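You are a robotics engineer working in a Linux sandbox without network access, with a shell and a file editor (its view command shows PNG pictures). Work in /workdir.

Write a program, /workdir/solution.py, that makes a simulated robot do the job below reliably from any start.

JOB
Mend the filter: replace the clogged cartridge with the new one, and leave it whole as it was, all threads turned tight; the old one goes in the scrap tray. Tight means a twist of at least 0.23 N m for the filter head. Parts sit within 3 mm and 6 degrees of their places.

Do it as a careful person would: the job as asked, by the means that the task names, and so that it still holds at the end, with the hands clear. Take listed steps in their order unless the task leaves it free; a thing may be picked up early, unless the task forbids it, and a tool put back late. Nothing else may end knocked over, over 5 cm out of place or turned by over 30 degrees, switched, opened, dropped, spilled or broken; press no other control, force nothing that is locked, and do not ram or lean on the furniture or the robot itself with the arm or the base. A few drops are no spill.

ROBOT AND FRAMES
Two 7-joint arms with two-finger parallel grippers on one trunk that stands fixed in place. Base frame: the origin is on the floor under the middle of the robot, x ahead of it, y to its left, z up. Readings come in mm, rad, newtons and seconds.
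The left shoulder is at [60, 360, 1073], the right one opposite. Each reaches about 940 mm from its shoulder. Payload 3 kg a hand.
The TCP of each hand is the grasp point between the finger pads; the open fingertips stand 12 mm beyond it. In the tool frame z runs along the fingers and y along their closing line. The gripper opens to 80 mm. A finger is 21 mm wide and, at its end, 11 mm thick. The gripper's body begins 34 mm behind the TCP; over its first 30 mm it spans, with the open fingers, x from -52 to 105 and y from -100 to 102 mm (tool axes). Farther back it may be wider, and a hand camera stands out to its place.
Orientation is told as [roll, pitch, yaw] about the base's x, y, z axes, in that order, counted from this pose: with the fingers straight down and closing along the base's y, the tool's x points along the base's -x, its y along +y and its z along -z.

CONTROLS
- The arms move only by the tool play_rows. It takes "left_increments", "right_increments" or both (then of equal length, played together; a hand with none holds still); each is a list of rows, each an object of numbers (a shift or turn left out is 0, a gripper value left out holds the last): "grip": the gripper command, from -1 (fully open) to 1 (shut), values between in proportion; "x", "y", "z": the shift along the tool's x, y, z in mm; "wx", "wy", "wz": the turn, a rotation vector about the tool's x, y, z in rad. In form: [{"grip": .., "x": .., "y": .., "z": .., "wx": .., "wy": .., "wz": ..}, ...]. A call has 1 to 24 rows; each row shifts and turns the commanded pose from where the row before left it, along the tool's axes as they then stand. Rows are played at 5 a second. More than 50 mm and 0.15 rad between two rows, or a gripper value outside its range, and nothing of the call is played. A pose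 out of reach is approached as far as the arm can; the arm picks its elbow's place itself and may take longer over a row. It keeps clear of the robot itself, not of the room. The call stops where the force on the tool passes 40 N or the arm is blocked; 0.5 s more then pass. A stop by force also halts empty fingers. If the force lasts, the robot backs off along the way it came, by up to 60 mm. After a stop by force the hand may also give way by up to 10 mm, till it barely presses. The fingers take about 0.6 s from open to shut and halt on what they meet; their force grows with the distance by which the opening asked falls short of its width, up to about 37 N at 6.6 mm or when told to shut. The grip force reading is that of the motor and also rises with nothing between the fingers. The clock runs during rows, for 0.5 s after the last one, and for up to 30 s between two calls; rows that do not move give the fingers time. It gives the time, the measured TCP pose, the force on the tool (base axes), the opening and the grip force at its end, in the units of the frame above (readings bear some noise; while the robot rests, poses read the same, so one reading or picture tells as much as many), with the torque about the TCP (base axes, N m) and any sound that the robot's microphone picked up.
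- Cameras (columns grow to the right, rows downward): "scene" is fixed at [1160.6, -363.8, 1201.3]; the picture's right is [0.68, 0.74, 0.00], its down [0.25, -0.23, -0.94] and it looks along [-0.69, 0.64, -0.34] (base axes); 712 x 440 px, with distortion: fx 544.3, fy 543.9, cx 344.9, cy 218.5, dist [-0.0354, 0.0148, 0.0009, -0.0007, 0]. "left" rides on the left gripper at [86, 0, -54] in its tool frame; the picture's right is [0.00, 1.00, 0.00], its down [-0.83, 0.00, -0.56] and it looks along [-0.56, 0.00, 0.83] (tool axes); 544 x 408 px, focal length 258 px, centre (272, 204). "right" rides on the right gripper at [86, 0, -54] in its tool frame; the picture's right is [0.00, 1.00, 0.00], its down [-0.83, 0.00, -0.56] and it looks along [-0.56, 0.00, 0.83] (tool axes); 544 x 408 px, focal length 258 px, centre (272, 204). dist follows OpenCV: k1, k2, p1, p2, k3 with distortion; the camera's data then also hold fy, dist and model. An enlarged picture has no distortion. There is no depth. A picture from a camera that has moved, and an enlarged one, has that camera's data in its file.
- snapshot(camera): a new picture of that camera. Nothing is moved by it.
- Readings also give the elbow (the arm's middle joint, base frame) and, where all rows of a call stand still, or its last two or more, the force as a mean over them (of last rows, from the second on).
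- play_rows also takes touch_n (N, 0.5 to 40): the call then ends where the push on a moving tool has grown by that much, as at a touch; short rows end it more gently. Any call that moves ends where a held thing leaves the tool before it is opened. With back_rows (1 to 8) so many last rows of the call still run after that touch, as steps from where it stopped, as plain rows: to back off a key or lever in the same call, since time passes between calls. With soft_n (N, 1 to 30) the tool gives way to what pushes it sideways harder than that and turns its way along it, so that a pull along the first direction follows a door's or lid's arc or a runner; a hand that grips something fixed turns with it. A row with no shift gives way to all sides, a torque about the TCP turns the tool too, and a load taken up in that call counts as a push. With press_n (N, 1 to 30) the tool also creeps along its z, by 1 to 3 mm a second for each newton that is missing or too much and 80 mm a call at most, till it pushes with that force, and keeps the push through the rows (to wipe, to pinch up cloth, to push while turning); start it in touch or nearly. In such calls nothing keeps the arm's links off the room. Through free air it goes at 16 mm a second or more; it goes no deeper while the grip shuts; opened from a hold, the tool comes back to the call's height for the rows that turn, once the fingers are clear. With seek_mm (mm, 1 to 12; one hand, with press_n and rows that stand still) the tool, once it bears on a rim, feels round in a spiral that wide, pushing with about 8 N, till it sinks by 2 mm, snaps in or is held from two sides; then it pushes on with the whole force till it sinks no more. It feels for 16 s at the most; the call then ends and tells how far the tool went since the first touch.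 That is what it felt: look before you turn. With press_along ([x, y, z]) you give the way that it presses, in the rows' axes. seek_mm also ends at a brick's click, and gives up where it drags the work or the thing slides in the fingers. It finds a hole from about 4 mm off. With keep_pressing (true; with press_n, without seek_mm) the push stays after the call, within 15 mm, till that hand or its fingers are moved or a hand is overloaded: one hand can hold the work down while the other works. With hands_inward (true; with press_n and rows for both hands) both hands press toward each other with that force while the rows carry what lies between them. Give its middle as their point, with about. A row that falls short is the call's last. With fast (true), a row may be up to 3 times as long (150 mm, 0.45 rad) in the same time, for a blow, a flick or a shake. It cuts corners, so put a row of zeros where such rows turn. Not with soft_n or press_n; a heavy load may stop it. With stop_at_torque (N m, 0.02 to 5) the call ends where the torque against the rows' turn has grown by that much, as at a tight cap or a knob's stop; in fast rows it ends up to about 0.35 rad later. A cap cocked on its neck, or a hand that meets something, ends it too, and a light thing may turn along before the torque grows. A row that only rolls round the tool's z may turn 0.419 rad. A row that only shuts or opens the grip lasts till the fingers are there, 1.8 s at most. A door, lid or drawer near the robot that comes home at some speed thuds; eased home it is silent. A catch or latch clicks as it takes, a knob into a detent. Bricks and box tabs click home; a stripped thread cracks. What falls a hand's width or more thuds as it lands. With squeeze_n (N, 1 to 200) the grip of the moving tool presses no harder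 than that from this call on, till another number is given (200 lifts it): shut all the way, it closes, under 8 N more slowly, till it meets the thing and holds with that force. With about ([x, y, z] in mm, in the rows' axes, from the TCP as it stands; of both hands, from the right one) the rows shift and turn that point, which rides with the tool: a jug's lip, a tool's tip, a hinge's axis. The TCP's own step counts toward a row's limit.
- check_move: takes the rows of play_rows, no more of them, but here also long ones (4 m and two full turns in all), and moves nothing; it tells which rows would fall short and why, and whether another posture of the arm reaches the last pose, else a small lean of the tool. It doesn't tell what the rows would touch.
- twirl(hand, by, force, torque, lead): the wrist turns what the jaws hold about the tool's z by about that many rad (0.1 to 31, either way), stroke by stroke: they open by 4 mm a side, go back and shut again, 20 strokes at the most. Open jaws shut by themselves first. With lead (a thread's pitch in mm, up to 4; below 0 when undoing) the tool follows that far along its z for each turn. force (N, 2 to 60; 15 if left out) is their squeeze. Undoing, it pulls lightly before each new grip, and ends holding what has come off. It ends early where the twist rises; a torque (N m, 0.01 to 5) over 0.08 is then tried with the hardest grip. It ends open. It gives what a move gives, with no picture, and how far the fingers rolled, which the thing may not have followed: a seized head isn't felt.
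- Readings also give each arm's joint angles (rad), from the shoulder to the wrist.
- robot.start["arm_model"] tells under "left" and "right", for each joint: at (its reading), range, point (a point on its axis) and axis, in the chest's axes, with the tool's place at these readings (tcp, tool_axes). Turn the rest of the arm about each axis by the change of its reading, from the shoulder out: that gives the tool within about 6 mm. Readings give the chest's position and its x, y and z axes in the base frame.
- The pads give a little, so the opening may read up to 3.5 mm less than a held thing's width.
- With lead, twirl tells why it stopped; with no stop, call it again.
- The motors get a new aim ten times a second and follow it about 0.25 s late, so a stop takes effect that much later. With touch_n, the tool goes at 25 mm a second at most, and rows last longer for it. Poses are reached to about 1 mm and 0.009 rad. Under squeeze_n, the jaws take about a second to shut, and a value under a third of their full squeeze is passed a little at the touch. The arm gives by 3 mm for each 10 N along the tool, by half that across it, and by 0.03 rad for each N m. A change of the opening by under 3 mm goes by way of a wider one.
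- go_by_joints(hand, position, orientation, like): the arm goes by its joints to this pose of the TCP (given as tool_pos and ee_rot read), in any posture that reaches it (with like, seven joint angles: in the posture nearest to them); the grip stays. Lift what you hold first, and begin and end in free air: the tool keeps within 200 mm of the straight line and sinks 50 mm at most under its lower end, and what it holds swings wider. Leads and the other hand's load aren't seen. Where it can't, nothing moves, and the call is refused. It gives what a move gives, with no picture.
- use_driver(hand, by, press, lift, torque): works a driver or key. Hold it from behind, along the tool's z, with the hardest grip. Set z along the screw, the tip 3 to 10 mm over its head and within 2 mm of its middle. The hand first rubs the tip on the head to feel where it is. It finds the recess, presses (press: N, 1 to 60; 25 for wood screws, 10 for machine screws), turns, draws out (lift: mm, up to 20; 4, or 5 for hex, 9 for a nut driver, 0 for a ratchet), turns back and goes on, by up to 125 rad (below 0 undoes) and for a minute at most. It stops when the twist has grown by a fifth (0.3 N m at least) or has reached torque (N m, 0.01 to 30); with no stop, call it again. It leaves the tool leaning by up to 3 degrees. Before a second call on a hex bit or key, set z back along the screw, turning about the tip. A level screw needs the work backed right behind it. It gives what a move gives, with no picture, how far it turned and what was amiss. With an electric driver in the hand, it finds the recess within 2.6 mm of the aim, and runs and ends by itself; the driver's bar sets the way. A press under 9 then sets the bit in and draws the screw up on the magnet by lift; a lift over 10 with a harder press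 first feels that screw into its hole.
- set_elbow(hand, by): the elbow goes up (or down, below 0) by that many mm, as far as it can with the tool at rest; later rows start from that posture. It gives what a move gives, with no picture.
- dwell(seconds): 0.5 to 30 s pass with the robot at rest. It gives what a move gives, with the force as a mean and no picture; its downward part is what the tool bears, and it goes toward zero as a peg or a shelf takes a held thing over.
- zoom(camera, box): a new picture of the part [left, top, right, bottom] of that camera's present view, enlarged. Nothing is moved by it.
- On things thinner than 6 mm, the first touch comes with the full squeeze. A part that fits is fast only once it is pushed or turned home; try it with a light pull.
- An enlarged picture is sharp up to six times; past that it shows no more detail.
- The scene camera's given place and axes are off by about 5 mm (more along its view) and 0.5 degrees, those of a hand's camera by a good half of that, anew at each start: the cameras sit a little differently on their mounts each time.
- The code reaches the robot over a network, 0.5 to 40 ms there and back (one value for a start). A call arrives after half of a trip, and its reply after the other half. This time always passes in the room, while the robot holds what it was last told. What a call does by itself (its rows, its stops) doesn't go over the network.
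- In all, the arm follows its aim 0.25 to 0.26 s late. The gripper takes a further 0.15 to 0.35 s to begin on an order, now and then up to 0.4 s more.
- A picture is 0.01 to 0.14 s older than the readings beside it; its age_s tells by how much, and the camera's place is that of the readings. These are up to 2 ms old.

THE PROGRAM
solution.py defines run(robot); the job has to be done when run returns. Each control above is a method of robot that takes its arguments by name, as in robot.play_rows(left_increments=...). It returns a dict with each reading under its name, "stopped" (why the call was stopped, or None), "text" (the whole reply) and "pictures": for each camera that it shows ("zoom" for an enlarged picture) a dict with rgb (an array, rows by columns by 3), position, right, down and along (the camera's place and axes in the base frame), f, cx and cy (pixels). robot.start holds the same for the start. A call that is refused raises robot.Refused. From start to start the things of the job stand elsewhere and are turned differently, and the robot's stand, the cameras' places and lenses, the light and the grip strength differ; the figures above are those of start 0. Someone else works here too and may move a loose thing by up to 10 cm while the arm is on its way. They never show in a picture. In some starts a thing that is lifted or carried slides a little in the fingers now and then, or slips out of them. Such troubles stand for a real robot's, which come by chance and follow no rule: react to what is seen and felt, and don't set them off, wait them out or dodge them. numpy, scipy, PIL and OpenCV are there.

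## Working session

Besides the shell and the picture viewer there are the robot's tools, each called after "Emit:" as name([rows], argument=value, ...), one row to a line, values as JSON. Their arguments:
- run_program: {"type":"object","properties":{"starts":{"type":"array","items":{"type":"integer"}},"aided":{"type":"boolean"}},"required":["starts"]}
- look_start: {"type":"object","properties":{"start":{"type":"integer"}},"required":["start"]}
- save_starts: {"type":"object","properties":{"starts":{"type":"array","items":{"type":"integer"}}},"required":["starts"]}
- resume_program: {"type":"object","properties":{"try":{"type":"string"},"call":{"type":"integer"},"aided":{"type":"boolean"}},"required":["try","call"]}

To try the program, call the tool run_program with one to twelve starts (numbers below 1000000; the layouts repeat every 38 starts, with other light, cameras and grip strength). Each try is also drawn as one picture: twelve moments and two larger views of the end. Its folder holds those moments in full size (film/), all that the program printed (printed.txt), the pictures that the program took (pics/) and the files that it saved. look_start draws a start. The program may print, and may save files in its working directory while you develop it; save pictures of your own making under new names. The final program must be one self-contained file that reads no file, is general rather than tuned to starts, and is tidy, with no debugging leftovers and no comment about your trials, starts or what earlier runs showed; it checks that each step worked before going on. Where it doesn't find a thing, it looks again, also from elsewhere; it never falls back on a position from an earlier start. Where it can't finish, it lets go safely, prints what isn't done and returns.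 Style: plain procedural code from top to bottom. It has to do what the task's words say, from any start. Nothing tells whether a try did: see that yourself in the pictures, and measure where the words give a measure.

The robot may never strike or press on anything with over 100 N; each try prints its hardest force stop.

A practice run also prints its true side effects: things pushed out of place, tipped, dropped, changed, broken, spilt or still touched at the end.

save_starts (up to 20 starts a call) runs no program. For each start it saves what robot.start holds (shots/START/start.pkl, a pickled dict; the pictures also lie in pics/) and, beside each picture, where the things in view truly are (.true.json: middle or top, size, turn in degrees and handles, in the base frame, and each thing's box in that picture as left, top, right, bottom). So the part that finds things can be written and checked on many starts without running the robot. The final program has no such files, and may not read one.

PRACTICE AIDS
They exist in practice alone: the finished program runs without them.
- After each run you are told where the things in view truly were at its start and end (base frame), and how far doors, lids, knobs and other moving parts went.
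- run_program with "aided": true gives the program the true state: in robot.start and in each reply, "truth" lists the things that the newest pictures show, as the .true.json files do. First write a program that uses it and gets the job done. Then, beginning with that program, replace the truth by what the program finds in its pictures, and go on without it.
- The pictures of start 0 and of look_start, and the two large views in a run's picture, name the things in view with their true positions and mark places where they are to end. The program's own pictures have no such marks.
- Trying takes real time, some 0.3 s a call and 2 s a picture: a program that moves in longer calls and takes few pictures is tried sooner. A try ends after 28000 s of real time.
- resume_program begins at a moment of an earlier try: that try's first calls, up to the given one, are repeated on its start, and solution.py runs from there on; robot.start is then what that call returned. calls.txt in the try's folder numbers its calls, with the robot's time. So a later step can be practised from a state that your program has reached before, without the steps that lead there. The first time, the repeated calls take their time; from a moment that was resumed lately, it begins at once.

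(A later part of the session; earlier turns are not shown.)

```bash
cd /workdir; ls -la --time-style=full-iso runs/018_start0 runs/018_start21 | cut -c30-110; tail -1 runs/018_start0/out.txt | cut -c1-100; tail -1 runs/018_start21/out.txt | cut -c1-100; awk '$1>139 && $1<150' runs/018_start0/verbose.txt | cut -c1-420; echo; awk '$1>735 && $1<760' runs/018_start21/verbose.txt | tail -4 | cut -c1-460
```

```text
 4096 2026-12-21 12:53:32.952179883 +0000 .
 4096 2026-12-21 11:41:29.540179883 +0000 ..
31821 1970-01-01 00:00:00.000000000 +0000 calls.txt
 4096 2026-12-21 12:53:32.640179883 +0000 film
45430 1970-01-01 00:00:00.000000000 +0000 film.png
58998 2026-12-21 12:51:50.880179883 +0000 log.pkl
34196 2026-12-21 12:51:50.569090355 +0000 out.txt
12288 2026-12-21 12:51:48.074856675 +0000 pics
  353 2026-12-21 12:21:37.541310482 +0000 printed.txt
59995 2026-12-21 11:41:29.552297704 +0000 solution.py
23115 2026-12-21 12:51:50.569090355 +0000 verbose.txt



 4096 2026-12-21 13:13:44.404179883 +0000 .
 4096 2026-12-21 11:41:29.540179883 +0000 ..
36736 1970-01-01 00:00:00.000000000 +0000 calls.txt
 4096 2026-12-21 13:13:43.848179883 +0000 film
16632 1970-01-01 00:00:00.000000000 +0000 film.png
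26785 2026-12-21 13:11:42.612179883 +0000 log.pkl
67593 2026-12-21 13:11:42.489160480 +0000 out.txt
 4096 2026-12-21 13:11:38.844882867 +0000 pics
  254 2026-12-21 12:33:47.628289292 +0000 printed.txt
59995 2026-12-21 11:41:27.584179883 +0000 solution.py
01003 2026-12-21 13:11:42.489160480 +0000 verbose.txt
2507.1  END cpu 43 pics 93 bowl [655.0, 281.0, 819.0] y-104.0 t0 | new [627.0, 109.0, 835.0] y-15.0 
2793.3  END cpu 39 pics 82 bowl [710.0, -8.0, 819.0] y-59.0 t0 | new [711.0, -7.0, 835.0] y-25.0 t0 
139.7 left 1 {'grip': 1.0}  | l [628.1, 119.4, 824.2] -0.014 F[0.2, 0.07, 0.15] M[-0.03, 0.0, 0.01] w55.1 e[ 214.  144. 1261.] q7 -3.074 | r [630.3, 119.7, 969.4] 2.183 F[0.14, 0.17, 0.12] M[-0.03, 0.0, -0.03] w80.0 e[ 243. -154. 1247.] q7 -1.613 
141.1 right 1 {}  | l [628.1, 119.4, 824.2] -0.014 F[0.0, -0.11, 0.32] M[0.0, 0.03, -0.01] w55.1 e[ 214.  144. 1261.] q7 -3.074 | r [630.3, 119.7, 969.4] 2.183 F[-0.04, -0.09, 0.13] M[-0.02, 0.03, -0.01] w40.2 e[ 243. -154. 1247.] q7 -1.613 
142.2 right 5 {'x': 0.72, 'y': -0.56, 'z': 36.19, 'wz': 0.01}  | l [628.1, 119.5, 824.2] -0.014 F[-0.4, 0.3, 1.0] M[-0.01, 0.04, -0.01] w55.1 e[ 214.  144. 1261.] q7 -3.074 | r [631.4, 120.8, 942.7] 2.175 F[0.4, -0.7, 0.3] M[-0.02, -0.01, -0.02] w40.2 e[ 244. -151. 1242.] q7 -1.614 
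143.7 right 3 {'x': 1.0, 'y': 1.02, 'z': 9.5}  | l [628.0, 119.5, 824.2] -0.014 F[-0.29, 0.16, 0.0] M[0.02, -0.02, 0.03] w55.1 e[ 214.  144. 1261.] q7 -3.074 | r [633.5, 119.8, 932.1] 2.175 F[-0.08, -0.28, -0.1] M[0.0, 0.03, 0.02] w40.2 e[ 253. -155. 1237.] q7 -1.588 
144.8 right 3 {'x': -1.02, 'y': 2.18, 'z': -1.1}  | l [628.0, 119.5, 824.2] -0.014 F[-0.24, -0.09, 0.06] M[0.02, 0.03, -0.01] w55.1 e[ 214.  144. 1261.] q7 -3.074 | r [630.3, 117.8, 933.4] 2.175 F[-0.03, -0.2, -0.03] M[0.01, -0.05, 0.01] w40.2 e[ 249. -155. 1241.] q7 -1.59 
146.0 right 3 {'x': -0.84, 'y': -1.59, 'z': 0.2}  | l [628.0, 119.5, 824.2] -0.014 F[-0.61, -0.02, 0.13] M[0.03, 0.01, 0.01] w55.1 e[ 214.  144. 1261.] q7 -3.074 | r [631.4, 119.0, 934.5] 2.166 F[0.05, -0.06, -0.15] M[0.02, -0.02, -0.01] w40.2 e[ 252. -154. 1240.] q7 -1.58 
146.9 right 7 {'x': -0.48, 'z': 21.3, 'wz': -0.01} {'touch_n': 6} | l [628.0, 119.5, 824.2] -0.014 F[0.6, 0.0, 1.1] M[-0.01, 0.0, -0.01] w55.1 e[ 214.  144. 1261.] q7 -3.074 | r [631.8, 119.2, 932.5] 2.166 F[0.5, -0.1, 0.6] M[-0.02, -0.03, -0.01] w40.2 e[ 256. -154. 1239.] q7 -1.581 
147.6 right 4 {'x': -0.54, 'y': 0.44, 'z': 19.3, 'wz': -0.01}  | l [628.0, 119.5, 824.2] -0.014 F[-0.8, 1.3, -0.6] M[-0.03, -0.03, 0.01] w55.1 e[ 214.  144. 1261.] q7 -3.074 | r [631.8, 119.2, 932.7] 2.166 F[0.8, -0.1, -0.1] M[0.01, -0.01, 0.01] w40.2 e[ 256. -154. 1239.] q7 -1.581 
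148.4 right 4 {'x': -0.54, 'y': 0.44, 'z': 19.5, 'wz': -0.01}  | l [628.0, 119.5, 824.2] -0.014 F[0.5, -0.9, -0.9] M[0.01, 0.0, 0.0] w55.1 e[ 214.  144. 1261.] q7 -3.074 | r [631.8, 119.2, 932.6] 2.166 F[0.0, 0.3, -0.1] M[-0.01, 0.03, 0.0] w40.2 e[ 256. -154. 1239.] q7 -1.581 
149.1 right 4 {'x': -0.54, 'y': 0.44, 'z': 19.4, 'wz': -0.01}  | l [628.0, 119.5, 824.2] -0.014 F[0.5, -0.2, 0.2] M[0.02, 0.0, 0.02] w55.1 e[ 214.  144. 1261.] q7 -3.074 | r [631.8, 119.2, 932.6] 2.166 F[-0.2, 0.4, -0.5] M[-0.02, 0.02, -0.04] w40.2 e[ 256. -154. 1239.] q7 -1.581 
149.8 right 4 {'x': -0.54, 'y': 0.44, 'z': 19.4, 'wz': -0.01}  | l [628.1, 119.5, 824.2] -0.014 F[-0.6, 0.1, -0.8] M[0.04, 0.02, 0.03] w55.1 e[ 214.  144. 1261.] q7 -3.074 | r [631.8, 119.2, 932.6] 2.166 F[0.6, 0.5, -1.2] M[-0.01, -0.01, 0.04] w40.2 e[ 256. -154. 1239.] q7 -1.581 

752.4 right 24 {'wz': 1.6} {'press_n': 4, 'stop_at_torque': 0.17} | l [528.0, -29.6, 823.0] 0.003 F[-0.7, -3.07, 0.62] M[0.03, 0.18, -0.04] w55.2 e[ 158.  116. 1266.] q7 -3.33 | r [531.4, -29.0, 904.0] 1.335 F[1.15, 2.82, 4.58] M[-0.03, 0.08, 0.01] w23.9 e[ 148. -182. 1331.] q7 -1.056 
756.5 right 23 {'wz': 1.54} {'press_n': 4, 'stop_at_torque': 0.17} | l [527.7, -29.2, 823.1] 0.012 F[0.1, -0.6, 1.2] M[0.07, 0.09, 0.22] w55.2 e[ 158.  113. 1263.] q7 -3.328 | r [531.7, -29.0, 903.7] 0.106 F[-0.3, 2.0, 0.6] M[0.08, 0.07, -0.18] w23.9 e[ 146. -182. 1331.] q7 0.182 stopped in row 18 (right hand): the torque grew by the amount asked; the commanded pose is
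757.5 right 7 {'wz': 0.31} {'press_n': 4, 'stop_at_torque': 0.17} | l [527.7, -29.5, 823.0] 0.012 F[-1.7, -0.1, -0.7] M[0.06, -0.16, 0.19] w55.2 e[ 158.  113. 1263.] q7 -3.323 | r [532.0, -29.3, 903.6] 0.072 F[1.1, 0.6, 0.3] M[0.05, 0.11, -0.23] w23.9 e[ 146. -180. 1333.] q7 0.209 stopped in row 2 (right hand): the torque grew by the amount asked; the commanded pose is 
758.6 right 1 {}  | l [527.7, -29.7, 822.9] 0.009 F[-0.22, -0.03, 0.33] M[-0.01, 0.09, 0.02] w55.2 e[ 158.  113. 1263.] q7 -3.32 | r [532.0, -29.4, 903.6] 0.072 F[0.15, 0.3, 0.09] M[0.02, -0.03, -0.02] w40.1 e[ 146. -180. 1333.] q7 0.209 
```

```bash
cd /workdir && awk '$1>776 && $1<830' runs/018_start21/verbose.txt | sed -e 's/ e\[[^]]*\]//g' -e "s/{'press_n.*0.17}//" -e 's/stopped in row//' | cut -c1-260 | head -24; grep -n -e tighten_thread -e undo_thread -e '!!' runs/018_start21/out.txt runs/018_start0/out.txt | cut -c1-150
```

```text
776.1 right 24 {'wz': 1.6}  | l [527.6, -29.4, 823.0] 0.014 F[0.5, 1.6, 0.2] M[0.05, 0.12, 0.15] w55.2 q7 -3.318 | r [531.1, -29.3, 903.6] -3.107 F[-0.4, -0.4, 0.4] M[0.01, 0.0, -0.18] w24.2 q7 -2.815  2 (right hand): the torque grew by the amount asked; the c
777.0 right 24 {'wz': 1.6}  | l [527.5, -29.6, 822.9] -0.002 F[0.7, -0.2, 0.3] M[0.06, -0.04, 0.23] w55.2 q7 -3.316 | r [531.2, -29.6, 903.5] -3.141 F[0.1, 1.0, 0.3] M[0.02, -0.03, -0.26] w24.2 q7 -2.787  2 (right hand): the torque grew by the amount asked; th
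777.9 right 24 {'wz': 1.6}  | l [527.3, -29.4, 822.9] -0.014 F[-0.5, 0.0, 0.1] M[0.1, -0.16, 0.23] w55.2 q7 -3.313 | r [531.1, -29.7, 903.5] 3.113 F[0.7, 0.2, -0.5] M[0.0, 0.07, -0.25] w24.2 q7 -2.765  2 (right hand): the torque grew by the amount asked; the c
778.8 right 24 {'wz': 1.6}  | l [527.2, -29.4, 822.9] -0.019 F[-0.3, 0.2, -0.2] M[0.08, -0.16, 0.3] w55.2 q7 -3.307 | r [531.0, -29.6, 903.4] 3.08 F[1.2, 0.6, -0.6] M[0.02, 0.0, -0.29] w24.2 q7 -2.737  2 (right hand): the torque grew by the amount asked; the c
779.7 right 24 {'wz': 1.6}  | l [527.2, -29.5, 822.9] -0.026 F[-0.5, 0.2, 0.7] M[0.04, 0.07, 0.22] w55.2 q7 -3.302 | r [531.1, -29.9, 903.4] 3.053 F[-1.1, 0.6, 0.4] M[0.04, -0.08, -0.18] w24.2 q7 -2.714  2 (right hand): the torque grew by the amount asked; the
780.6 right 24 {'wz': 1.6}  | l [527.1, -29.5, 822.9] -0.035 F[-0.8, -0.9, -0.1] M[0.08, -0.15, 0.3] w55.2 q7 -3.299 | r [531.1, -29.9, 903.4] 3.026 F[0.9, 2.2, 0.3] M[0.02, 0.06, -0.26] w24.2 q7 -2.693  2 (right hand): the torque grew by the amount asked; the
781.5 right 24 {'wz': 1.6}  | l [527.1, -29.4, 822.9] -0.04 F[-0.5, 0.2, -0.8] M[0.04, -0.16, 0.28] w55.2 q7 -3.292 | r [531.0, -29.8, 903.4] 2.992 F[0.7, 0.1, 0.1] M[0.02, 0.07, -0.29] w24.2 q7 -2.665  2 (right hand): the torque grew by the amount asked; the 
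782.4 right 24 {'wz': 1.6}  | l [527.0, -29.6, 822.9] -0.045 F[0.6, 0.3, 0.4] M[-0.1, 0.11, 0.21] w55.2 q7 -3.288 | r [531.3, -29.9, 903.4] 2.963 F[-1.1, -0.4, 0.1] M[-0.01, 0.01, -0.26] w24.2 q7 -2.642  2 (right hand): the torque grew by the amount asked; the
783.3 right 24 {'wz': 1.6}  | l [527.0, -29.7, 822.9] -0.054 F[0.1, 0.4, 0.4] M[0.07, -0.14, 0.32] w55.2 q7 -3.285 | r [531.4, -30.0, 903.4] 2.936 F[1.1, 0.4, -0.4] M[0.05, 0.03, -0.29] w24.2 q7 -2.618  2 (right hand): the torque grew by the amount asked; the 
784.2 right 24 {'wz': 1.6}  | l [527.0, -29.8, 822.9] -0.061 F[-0.9, -0.3, 0.6] M[0.04, -0.14, 0.3] w55.2 q7 -3.279 | r [531.4, -30.1, 903.3] 2.906 F[0.3, 1.6, -0.6] M[0.03, 0.11, -0.25] w24.2 q7 -2.595  2 (right hand): the torque grew by the amount asked; the
785.1 right 24 {'wz': 1.6}  | l [526.9, -29.8, 822.9] -0.066 F[-0.7, -0.2, 0.2] M[0.07, -0.15, 0.27] w55.2 q7 -3.274 | r [531.4, -30.2, 903.3] 2.878 F[1.6, 0.4, 0.9] M[0.04, 0.03, -0.24] w24.2 q7 -2.571  2 (right hand): the torque grew by the amount asked; the
786.0 right 24 {'wz': 1.6}  | l [526.9, -29.9, 822.9] -0.073 F[-0.9, -0.2, -0.3] M[0.05, -0.09, 0.21] w55.2 q7 -3.271 | r [531.5, -30.4, 903.3] 2.85 F[-0.1, -0.2, -0.5] M[0.06, 0.05, -0.18] w24.2 q7 -2.548  2 (right hand): the torque grew by the amount asked; 
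786.9 right 24 {'wz': 1.6}  | l [526.9, -30.0, 823.2] -0.082 F[-1.9, -1.1, 0.0] M[0.03, -0.21, 0.17] w55.1 q7 -3.262 | r [531.4, -30.4, 903.3] 2.825 F[0.8, 0.4, 0.5] M[0.01, 0.07, -0.14] w24.2 q7 -2.529  2 (right hand): the torque grew by the amount asked; the
787.8 right 24 {'wz': 1.6}  | l [526.7, -29.9, 823.2] -0.095 F[0.5, 0.9, 0.9] M[-0.04, -0.06, 0.19] w55.1 q7 -3.257 | r [531.5, -30.4, 903.3] 2.805 F[-0.6, -0.7, 0.4] M[0.04, 0.07, -0.16] w24.2 q7 -2.512  2 (right hand): the torque grew by the amount asked; th
788.6 right 24 {'wz': 1.6}  | l [526.1, -29.9, 823.0] -0.093 F[-1.4, 0.4, 0.2] M[0.01, 0.09, 0.19] w55.1 q7 -3.255 | r [531.7, -30.6, 903.3] 2.786 F[1.1, -0.2, 0.6] M[-0.02, -0.03, -0.19] w24.2 q7 -2.498  2 (right hand): the torque grew by the amount asked; th
789.5 right 24 {'wz': 1.6}  | l [525.7, -29.9, 823.0] -0.098 F[-2.4, 0.8, -0.1] M[0.05, 0.16, 0.2] w54.8 q7 -3.255 | r [532.3, -30.7, 903.5] 2.761 F[1.1, 0.6, -0.1] M[-0.03, -0.11, -0.28] w24.2 q7 -2.478  2 (right hand): the torque grew by the amount asked; th
790.4 right 24 {'wz': 1.6}  | l [525.5, -30.0, 822.8] -0.107 F[-1.7, 0.6, 1.2] M[-0.05, 0.09, 0.28] w54.7 q7 -3.253 | r [532.7, -30.8, 903.4] 2.724 F[1.0, -0.6, 0.4] M[0.02, -0.05, -0.24] w24.2 q7 -2.45  2 (right hand): the torque grew by the amount asked; the
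791.3 right 24 {'wz': 1.6}  | l [525.0, -29.8, 822.8] -0.108 F[-1.9, 0.2, -0.6] M[0.04, 0.2, 0.2] w54.7 q7 -3.246 | r [532.7, -30.8, 903.4] 2.695 F[-0.3, 0.9, 0.4] M[0.01, -0.16, -0.23] w24.2 q7 -2.424  2 (right hand): the torque grew by the amount asked; the 
792.2 right 24 {'wz': 1.6}  | l [524.8, -29.8, 823.0] -0.115 F[-0.9, 0.6, 1.1] M[0.02, 0.2, 0.05] w54.5 q7 -3.239 | r [532.6, -31.0, 903.4] 2.67 F[-0.4, -0.6, 0.2] M[0.01, -0.03, 0.02] w24.2 q7 -2.405  2 (right hand): the torque grew by the amount asked; the c
793.1 right 24 {'wz': 1.6}  | l [524.8, -29.9, 823.0] -0.117 F[-0.6, 1.1, 0.7] M[0.04, -0.13, 0.0] w54.5 q7 -3.238 | r [532.7, -31.1, 903.4] 2.664 F[0.0, -0.9, -0.4] M[0.01, 0.03, 0.05] w24.2 q7 -2.402  2 (right hand): the torque grew by the amount asked; the 
793.9 right 24 {'wz': 1.6}  | l [524.6, -29.8, 823.0] -0.127 F[0.0, 0.0, 1.0] M[-0.03, -0.23, 0.03] w54.5 q7 -3.232 | r [532.6, -31.2, 903.4] 2.655 F[0.1, 0.0, -0.1] M[0.07, 0.12, -0.01] w24.2 q7 -2.395  2 (right hand): the torque grew by the amount asked; the
794.8 right 24 {'wz': 1.6}  | l [524.4, -30.0, 823.0] -0.133 F[-0.8, 1.9, 1.5] M[0.03, 0.14, -0.15] w54.5 q7 -3.225 | r [532.1, -31.7, 903.2] 2.646 F[-0.9, -0.6, 1.2] M[0.02, 0.04, 0.14] w24.2 q7 -2.389  2 (right hand): the torque grew by the amount asked; the
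796.1 right 4 {'wz': 0.03}  | l [524.3, -30.0, 823.0] -0.145 F[-0.23, 1.09, 0.11] M[-0.01, 0.13, -0.52] w54.5 q7 -3.218 | r [532.0, -31.8, 903.2] 2.628 F[-0.11, -0.66, 0.09] M[-0.05, -0.12, 0.52] w24.3 q7 -2.374 
797.2 right 1 {}  | l [524.6, -30.1, 823.0] -0.131 F[0.03, 0.23, -0.08] M[-0.01, -0.04, 0.01] w54.5 q7 -3.229 | r [532.0, -31.8, 903.2] 2.611 F[0.06, -0.29, 0.46] M[0.02, -0.01, 0.0] w40.5 q7 -2.358 
runs/018_start21/out.txt:21: 142.9  undo_thread 
runs/018_start21/out.txt:22: 295.8  undo_thread r [532.2 -30.  927.2] yaw 2.96 lean 0.00 w 24.2 turned 2 
runs/018_start21/out.txt:31: 352.5   !! shift Trouble('a part slipped out of the fingers')
runs/018_start21/out.txt:43: 394.6   !! shift Trouble('a part slipped out of the fingers')
runs/018_start21/out.txt:80: 556.5  tighten_thread turned 2.0 z 908.7
runs/018_start21/out.txt:130: 796.1  tighten_thread True elbows 302 torque 0.52 z 900.9 turned -17.3 
runs/018_start21/out.txt:131: 796.1  undo_thread 
runs/018_start21/out.txt:132: 946.7  undo_thread r [531.6 -29.4 927.5] yaw 2.96 lean 0.01 w 24.1 turned 2 
runs/018_start21/out.txt:133: 950.4  tighten_thread turned 1.8 z 909.1
runs/018_start21/out.txt:197:1168.8  tighten_thread True elbows 303 torque 0.45 z 901.1 turned -10.4 
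runs/018_start21/out.txt:198:1168.8  undo_thread 
runs/018_start21/out.txt:199:1322.2  undo_thread r [531.6 -29.4 927.8] yaw 2.97 lean 0.00 w 24.3 turned 2 
runs/018_start21/out.txt:200:1325.7  tighten_thread turned 1.7 z 912.0
runs/018_start21/out.txt:316:1416.6   !! tighten_thread Trouble("the head doesn't get tight")
runs/018_start21/out.txt:327:1480.0  undo_thread 
runs/018_start21/out.txt:328:1518.1  undo_thread r [528.9 -29.5 928.3] yaw 2.96 lean 0.00 w 24.2 turned 2 
runs/018_start21/out.txt:329:1522.0  tighten_thread turned 1.9 z 909.0
runs/018_start21/out.txt:449:1582.6   !! tighten_thread Trouble("the head doesn't get tight")
runs/018_start21/out.txt:460:1647.3  undo_thread 
runs/018_start21/out.txt:461:1654.8  undo_thread r [530.8 -33.1 926.8] yaw 2.96 lean 0.01 w 24.2 turned 2 
runs/018_start21/out.txt:462:1658.6  tighten_thread turned 1.6 z 908.7
runs/018_start21/out.txt:582:1719.4   !! tighten_thread Trouble("the head doesn't get tight")
runs/018_start21/out.txt:593:1782.8  undo_thread 
runs/018_start21/out.txt:594:1790.9  undo_thread r [530.2 -33.1 927.3] yaw 2.95 lean 0.00 w 24.1 turned 1 
runs/018_start21/out.txt:595:1794.6  tighten_thread turned 2.0 z 908.9
runs/018_start21/out.txt:643:2001.8  tighten_thread True elbows 312 torque 0.47 z 901.1 turned -8.1 
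runs/018_start21/out.txt:644:2001.8  undo_thread 
runs/018_start21/out.txt:645:2152.4  undo_thread r [531.4 -34.5 929.3] yaw 2.95 lean 0.00 w 23.9 turned 1 
runs/018_start21/out.txt:646:2155.4  tighten_thread turned 1.7 z 918.1
runs/018_start21/out.txt:680:2364.4  tighten_thread True elbows 315 torque 0.44 z 901.1 turned -5.7 
runs/018_start21/out.txt:681:2364.4  undo_thread 
runs/018_start21/out.txt:682:2524.7  undo_thread r [531.2 -33.1 928.4] yaw 2.96 lean 0.00 w 23.9 turned 2 
runs/018_start21/out.txt:683:2528.3  tighten_thread turned 1.7 z 911.2
runs/018_start21/out.txt:749:2737.5  tighten_thread True elbows 319 torque 0.54 z 901.0 turned -6.6 
runs/018_start0/out.txt:20: 149.8   !! seize Trouble("the hand doesn't get where it should be")
runs/018_start0/out.txt:29: 227.4   !! seize Trouble("the hand doesn't get where it should be")
runs/018_start0/out.txt:38: 298.4   !! seize Trouble("the hand doesn't get where it should be")
runs/018_start0/out.txt:47: 371.9   !! seize Trouble("the hand doesn't get where it should be")
runs/018_start0/out.txt:56: 445.7   !! seize Trouble("the hand doesn't get where it should be")
runs/018_start0/out.txt:67: 521.7  undo_thread 
runs/018_start0/out.txt:68: 683.5  undo_thread r [633.6 107.8 928.6] yaw 3.03 lean 0.00 w 23.8 turned 49 
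runs/018_start0/out.txt:103: 897.0  tighten_thread turned 2.0 z 908.6
runs/018_start0/out.txt:159:1117.5  tighten_thread True elbows 374 torque 0.56 z 901.0 turned -10.6 
runs/018_start0/out.txt:160:1117.5  undo_thread 
runs/018_start0/out.txt:161:1284.2  undo_thread r [627.7 108.4 928.2] yaw 3.04 lean 0.00 w 23.7 turned 50 
runs/018_start0/out.txt:162:1288.9  tighten_thread turned 1.7 z 914.0
runs/018_start0/out.txt:260:1533.4   !! tighten_thread Trouble("the head doesn't get tight")
runs/018_start0/out.txt:271:1604.9  undo_thread 
runs/018_start0/out.txt:272:1775.0  undo_thread l [627.7 101.5 927.2] yaw 0.36 lean 0.00 w 23.8 turned 76 
runs/018_start0/out.txt:273:1780.7  tighten_thread turned 1.6 z 908.8
runs/018_start0/out.txt:351:2008.7  tighten_thread True elbows 425 torque 0.57 z 901.0 turned -14.3 
runs/018_start0/out.txt:352:2008.7  undo_thread 
runs/018_start0/out.txt:353:2181.8  undo_thread l [626.4 101.8 930.2] yaw 0.36 lean 0.01 w 24.0 turned 76 
runs/018_start0/out.txt:354:2187.4  tighten_thread turned 1.6 z 913.0
runs/018_start0/out.txt:384:2408.2  tighten_thread True elbows 424 torque 0.58 z 901.1 turned -2.2 
```

```bash
cd /workdir && ls && wc -l src/*.py && cat mk.sh && cat src/head.py src/parts.py src/motion.py
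```

```text
ds.py
e1.py
e2.py
e3.py
e4.py
e5.py
e6.py
e7.py
e8.py
ed.py
final.py
kin.py
lib.py
lp.py
mk.sh
mont.py
ov.py
pics
runs
sheet.py
shots
show.sh
solution.py
src
start0
t_cal.py
t_coarse.py
t_dim.py
t_first.py
t_held.py
tr.py
v
vl.py
  213 src/a_main.py
   79 src/a_motion.py
  105 src/dev.py
    2 src/edges.py
  200 src/find.py
   76 src/head.py
  128 src/motion.py
   55 src/parts.py
  224 src/plan.py
  128 src/vis.py
  412 src/work.py
 1622 total
#!/bin/bash
cd /workdir
cat src/head.py src/parts.py src/vis.py src/motion.py src/find.py src/plan.py src/work.py > final.py
if [ "$1" = final ]; then cp final.py solution.py; else cat final.py src/dev.py $1 > solution.py; fi
python3 -c "import solution" && wc -l final.py
"""Replace the clogged cartridge of a shower filter.

The filter is carried to the counter's edge, where one hand can hold the bowl from the front while
the other turns the head from above. Lengths are in mm and angles in rad, in the base frame.
"""
import cv2
import numpy as np
from scipy.ndimage import binary_erosion, map_coordinates, maximum_filter1d
from scipy.optimize import least_squares
from scipy.spatial.distance import cdist
from scipy.spatial.transform import Rotation


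class Trouble(Exception):
    """A step did not go as it should."""


# ---------------------------------------------------------------- geometry

UP = np.array([0.0, 0.0, 1.0])
FINGERS_DOWN = np.diag([-1.0, 1.0, -1.0])


def wrap(angle, period=2 * np.pi):
    return (angle + period / 2) % period - period / 2


def turn(vector):
    return Rotation.from_rotvec(vector).as_matrix()


def at(place, z):
    return np.array([place[0], place[1], z], float)


def level(angle):
    return np.array([np.cos(angle), np.sin(angle), 0.0])


def azimuth(vector):
    return np.arctan2(vector[1], vector[0])


def apart(a, b):
    return np.linalg.norm((a - b)[..., :2], axis=-1)


def tilt(R):
    return np.arccos(np.clip(R[2, 2], -1, 1))


def upright(yaw):
    return turn(yaw * UP)


def lying(yaw):
    return upright(yaw) @ turn([0, np.pi / 2, 0])


def attitude(yaw, lean=0.0):
    """The tool pointing down, leaning toward yaw, with its camera on the side away from yaw."""
    return upright(yaw) @ turn([0, -lean, 0]) @ FINGERS_DOWN


def heading(R):
    return np.arctan2(-R[0, 1], R[1, 1])


def rings(steps, count=40):
    """Points round the z axis for each (z, radius)."""
    return np.array([radius * level(a) + z * UP for z, radius in steps for a in np.arange(count) * 2 * np.pi / count])


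def block(x, y, z, step):
    axes = [np.linspace(low, high, int(np.ceil((high - low) / step)) + 1) for low, high in (x, y, z)]
    return np.stack(np.meshgrid(*axes), -1).reshape(-1, 3)


# ---------------------------------------------------------------- the parts

# A part's pose is its middle and its axes: z up when it stands, x along the pipe or the tray.
# The middle of the head, and of the whole filter, is that of the cross pipe.
TITLES = {"filter": "filter", "head": "filter head", "bowl": "bowl", "old": "clogged cartridge",
          "new": "new cartridge", "tray": "scrap tray"}
STANDS = {"filter": 121, "head": 56, "bowl": 39, "old": 50, "new": 50, "tray": 12.5}
BOWL_FLOOR = 5
TRAY_FLOOR = 4
THREAD_PITCH = 3
THREAD_DEPTH = 8
TIGHT = 0.42

# The room that a part takes, as balls (x, y, z, radius).
CARTRIDGE = [(0, 0, z, 21) for z in (-29, 0, 29)]
HEAD = [(0, 0, -27, 29), (-22, 0, 0, 12), (0, 0, 0, 12), (22, 0, 0, 12)]
BALLS = {"filter": HEAD + [(0, 0, -60, 28), (0, 0, -93, 28)], "head": HEAD,
         "bowl": [(0, 0, -11, 28), (0, 0, 11, 28)], "old": CARTRIDGE, "new": CARTRIDGE,
         "tray": [(x, y, 0, 12.5) for x in np.linspace(-58, 58, 7) for y in np.linspace(-38, 38, 4)]}

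# How the parts look: a hue, a convex shape with a stretch (axis, from, to) that lacks the hue,
# and the middles of the patches of that hue with their radius.
GREEN, OLIVE = (125, 165), (47, 66)
LOOKS = {
    "pipe": dict(hue=(36, 51), shape=rings([(-34, 10.5), (34, 10.5)]) @ lying(0).T, bare=(0, -25, 25),
                 patches=[(-29, 0, 0), (29, 0, 0)], radius=9),
    "bowl": dict(hue=(190, 210), shape=rings([(-39, 25), (-35, 27.5), (25, 27.7), (39, 25.7)]), bare=(2, -8, 22),
                 patches=[(0, 0, -25), (0, 0, 30)], radius=27),
    "new": dict(hue=GREEN, shape=rings([(-50, 21), (50, 21)]), bare=(2, -44, 44),
                patches=[(0, 0, -47), (0, 0, 47)], radius=18),
    "old": dict(hue=(21, 66), shape=rings([(-50, 20.8), (50, 20.8)]), bare=(2, 0, 0),
                patches=[(0, 0, -30), (0, 0, 0), (0, 0, 30)], radius=24),
    "new cap": dict(hue=GREEN, shape=rings([(43, 21), (50, 21)]), bare=(2, 0, 0), patches=[(0, 0, 47)], radius=20),
    "old cap": dict(hue=OLIVE, shape=rings([(44, 20.8), (50, 20.8)]), bare=(2, 0, 0), patches=[(0, 0, 47)], radius=20),
    "tray": dict(hue=(-5, 20), bare=(2, 0, 0), patches=[(-22, 0, 0), (22, 0, 0)], radius=42,
                 shape=np.vstack([rings([(-12, 6), (12.5, 8)]) + [x, y, 0] for x in (-62, 62) for y in (-42, 42)])),
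}

# The ways a part may rest: its look, its height over what it stands on, its attitudes, how far the
# height and the tilt may differ from these, and the share of the outline that makes it certain.
HALF_TURN = np.arange(12) * np.pi / 12
ANY_YAW = [upright(yaw) for yaw in HALF_TURN]
ON_ITS_SIDE = [lying(yaw) for yaw in HALF_TURN]
RESTS = {
    "filter": [("pipe", 121, ANY_YAW, 0.1, 0.005, 0.58)],
    "head": [("pipe", 56, ANY_YAW, 0.1, 0.005, 0.58), ("pipe", 129, ANY_YAW, 2, 0.02, 0.58)],
    "bowl": [("bowl", 39, [upright(0)], 0.1, 0.002, 0.42)],
    "old": [("old cap", 50, [upright(0)], 0.1, 0.002, 0.68), ("old", 22, ON_ITS_SIDE, 4, 0.15, 0.65)],
    "new": [("new cap", 50, [upright(0)], 0.1, 0.002, 0.68), ("new", 22, ON_ITS_SIDE, 4, 0.15, 0.55)],
    "tray": [("tray", 12.5, ANY_YAW, 0.1, 0.002, 0.55)],
}




# ---------------------------------------------------------------- moving

SIDE = {"left": 1, "right": -1}
OTHER = {"left": "right", "right": "left"}
REACH = 706
WRIST_RANGE = 2.5
TRAVEL_HEIGHT = 195
STILL = [{}] * 2


def pose(st, hand):
    angles = Rotation.from_euler("xyz", st["now"][hand + "_ee_rot"])
    return np.array(st["now"][hand + "_tool_pos"], float), angles.as_matrix() @ FINGERS_DOWN


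def shoulder(st, hand):
    start = st["robot"].start
    return np.add(start["arm_model"][hand]["point"][0], start["chest position"])


def easy_yaw(st, hand, p):
    """The yaw at p that leaves the last joint in the middle of its range."""
    return azimuth(p - shoulder(st, hand)) - 0.78 * SIDE[hand]


def wrist_turn(st, hand, p, R):
    return wrap(heading(R) - easy_yaw(st, hand, p))


def stretch(st, hand, p, R):
    """How far the arm must reach from its shoulder to its wrist."""
    line = p - 207 * R[:, 2] - shoulder(st, hand)
    along = line @ R[:, 2]
    return np.hypot(along, np.linalg.norm(line - along * R[:, 2]) - 88)


def path(st, hand, start, corners, R, step, angle=0.14):
    """Poses from start by the corners, turning to R the way that the wrist allows."""
    corners = np.array([start[0], *corners])
    lengths = np.cumsum(np.r_[0, np.linalg.norm(np.diff(corners, axis=0), axis=1) + 1e-6])
    swing = (wrap(easy_yaw(st, hand, corners[-1]) - easy_yaw(st, hand, corners[0]))
             + wrist_turn(st, hand, corners[-1], R) - wrist_turn(st, hand, *start))
    rest = Rotation.from_matrix(start[1].T @ upright(-swing) @ R).as_rotvec()
    count = int(max(lengths[-1] / step, (abs(swing) + np.linalg.norm(rest)) / angle)) + 1
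    return [(np.array([np.interp(share * lengths[-1], lengths, axis) for axis in corners.T]),
             upright(share * swing) @ start[1] @ turn(share * rest)) for share in np.linspace(0, 1, count + 1)]


def rows_along(poses):
    steps = [(*R.T @ (q - p), *Rotation.from_matrix(R.T @ Q).as_rotvec()) for (p, R), (q, Q) in zip(poses, poses[1:])]
    return [dict(zip(("x", "y", "z", "wx", "wy", "wz"), map(float, step))) for step in steps]


def in_hand(st):
    """The poses of the parts that are held."""
    p, R = pose(st, st["out"])
    return {name: (p + R @ q, R @ Q) for name, (q, Q) in st["held"].items()}


def play(st, hand, rows, **options):
    """Play the rows. True if the touch or the twist that the options ask for ended them."""
    for first in range(0, len(rows), 24):
        st["now"] = st["robot"].play_rows(**{hand + "_increments": rows[first:first + 24]}, **options)
        if st["held"]:
            st["things"].update(in_hand(st))
            if st["now"][st["out"] + "_opening"] < st["width"] - 8:
                st["held"] = {}
                raise Trouble("a part slipped out of the fingers")
        if st["now"]["stopped"] and not options:
            raise Trouble(st["now"]["stopped"])
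        if st["now"]["stopped"]:
            return True
    return False


def move(st, hand, p, R, step=40, **options):
    return play(st, hand, rows_along(path(st, hand, pose(st, hand), [p], R, step)) + STILL, **options)


def settle(st, hand, p, R, step=15):
    """Move until the tool is right at the pose."""
    for _ in range(4):
        move(st, hand, p, R, step)
        if np.linalg.norm(pose(st, hand)[0] - p) < 0.7:
            return
    if np.linalg.norm(pose(st, hand)[0] - p) > 3:
        raise Trouble("the hand doesn't get where it should be")


def rise(st, hand, by, step=15):
    p, R = pose(st, hand)
    move(st, hand, p + by * UP, R, step)


def jaws(st, hand, opening):
    play(st, hand, [{"grip": float(np.clip(1 - opening / 40, -1, 1))}])


def fly(st, hand, p, R):
    """Take the empty hand to this pose, high over everything."""
    here, axes = pose(st, hand)
    high = st["counter"] + TRAVEL_HEIGHT
    if here[2] < high - 15:
        move(st, hand, at(here, high), axes)
    move(st, hand, at(p, max(high, p[2])), R)
    if p[2] < high - 1 and move(st, hand, p, R, 5, touch_n=8):
        raise Trouble("the hand met something on its way down")


def park(st):
    """Bring both hands clear of the counter."""
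    if st["out"]:
        fly(st, st["out"], np.array([400, 360 * SIDE[st["out"]], st["counter"] + 340]), attitude(0))
        st["out"] = None
    if st["holder"]:
        st["now"] = st["robot"].go_by_joints(
            hand=st["holder"], position=[400, 360 * SIDE[st["holder"]], st["counter"] + 340],
            orientation=[0, 0, 0], like=[0, -0.7, 0, 2.55, 0, 1.3, 0])
        st["holder"] = None


def use(st, hand):
    """Leave the counter to this hand alone."""
    if st["holder"] or st["out"] != hand:
        park(st)
    st["out"] = hand
```

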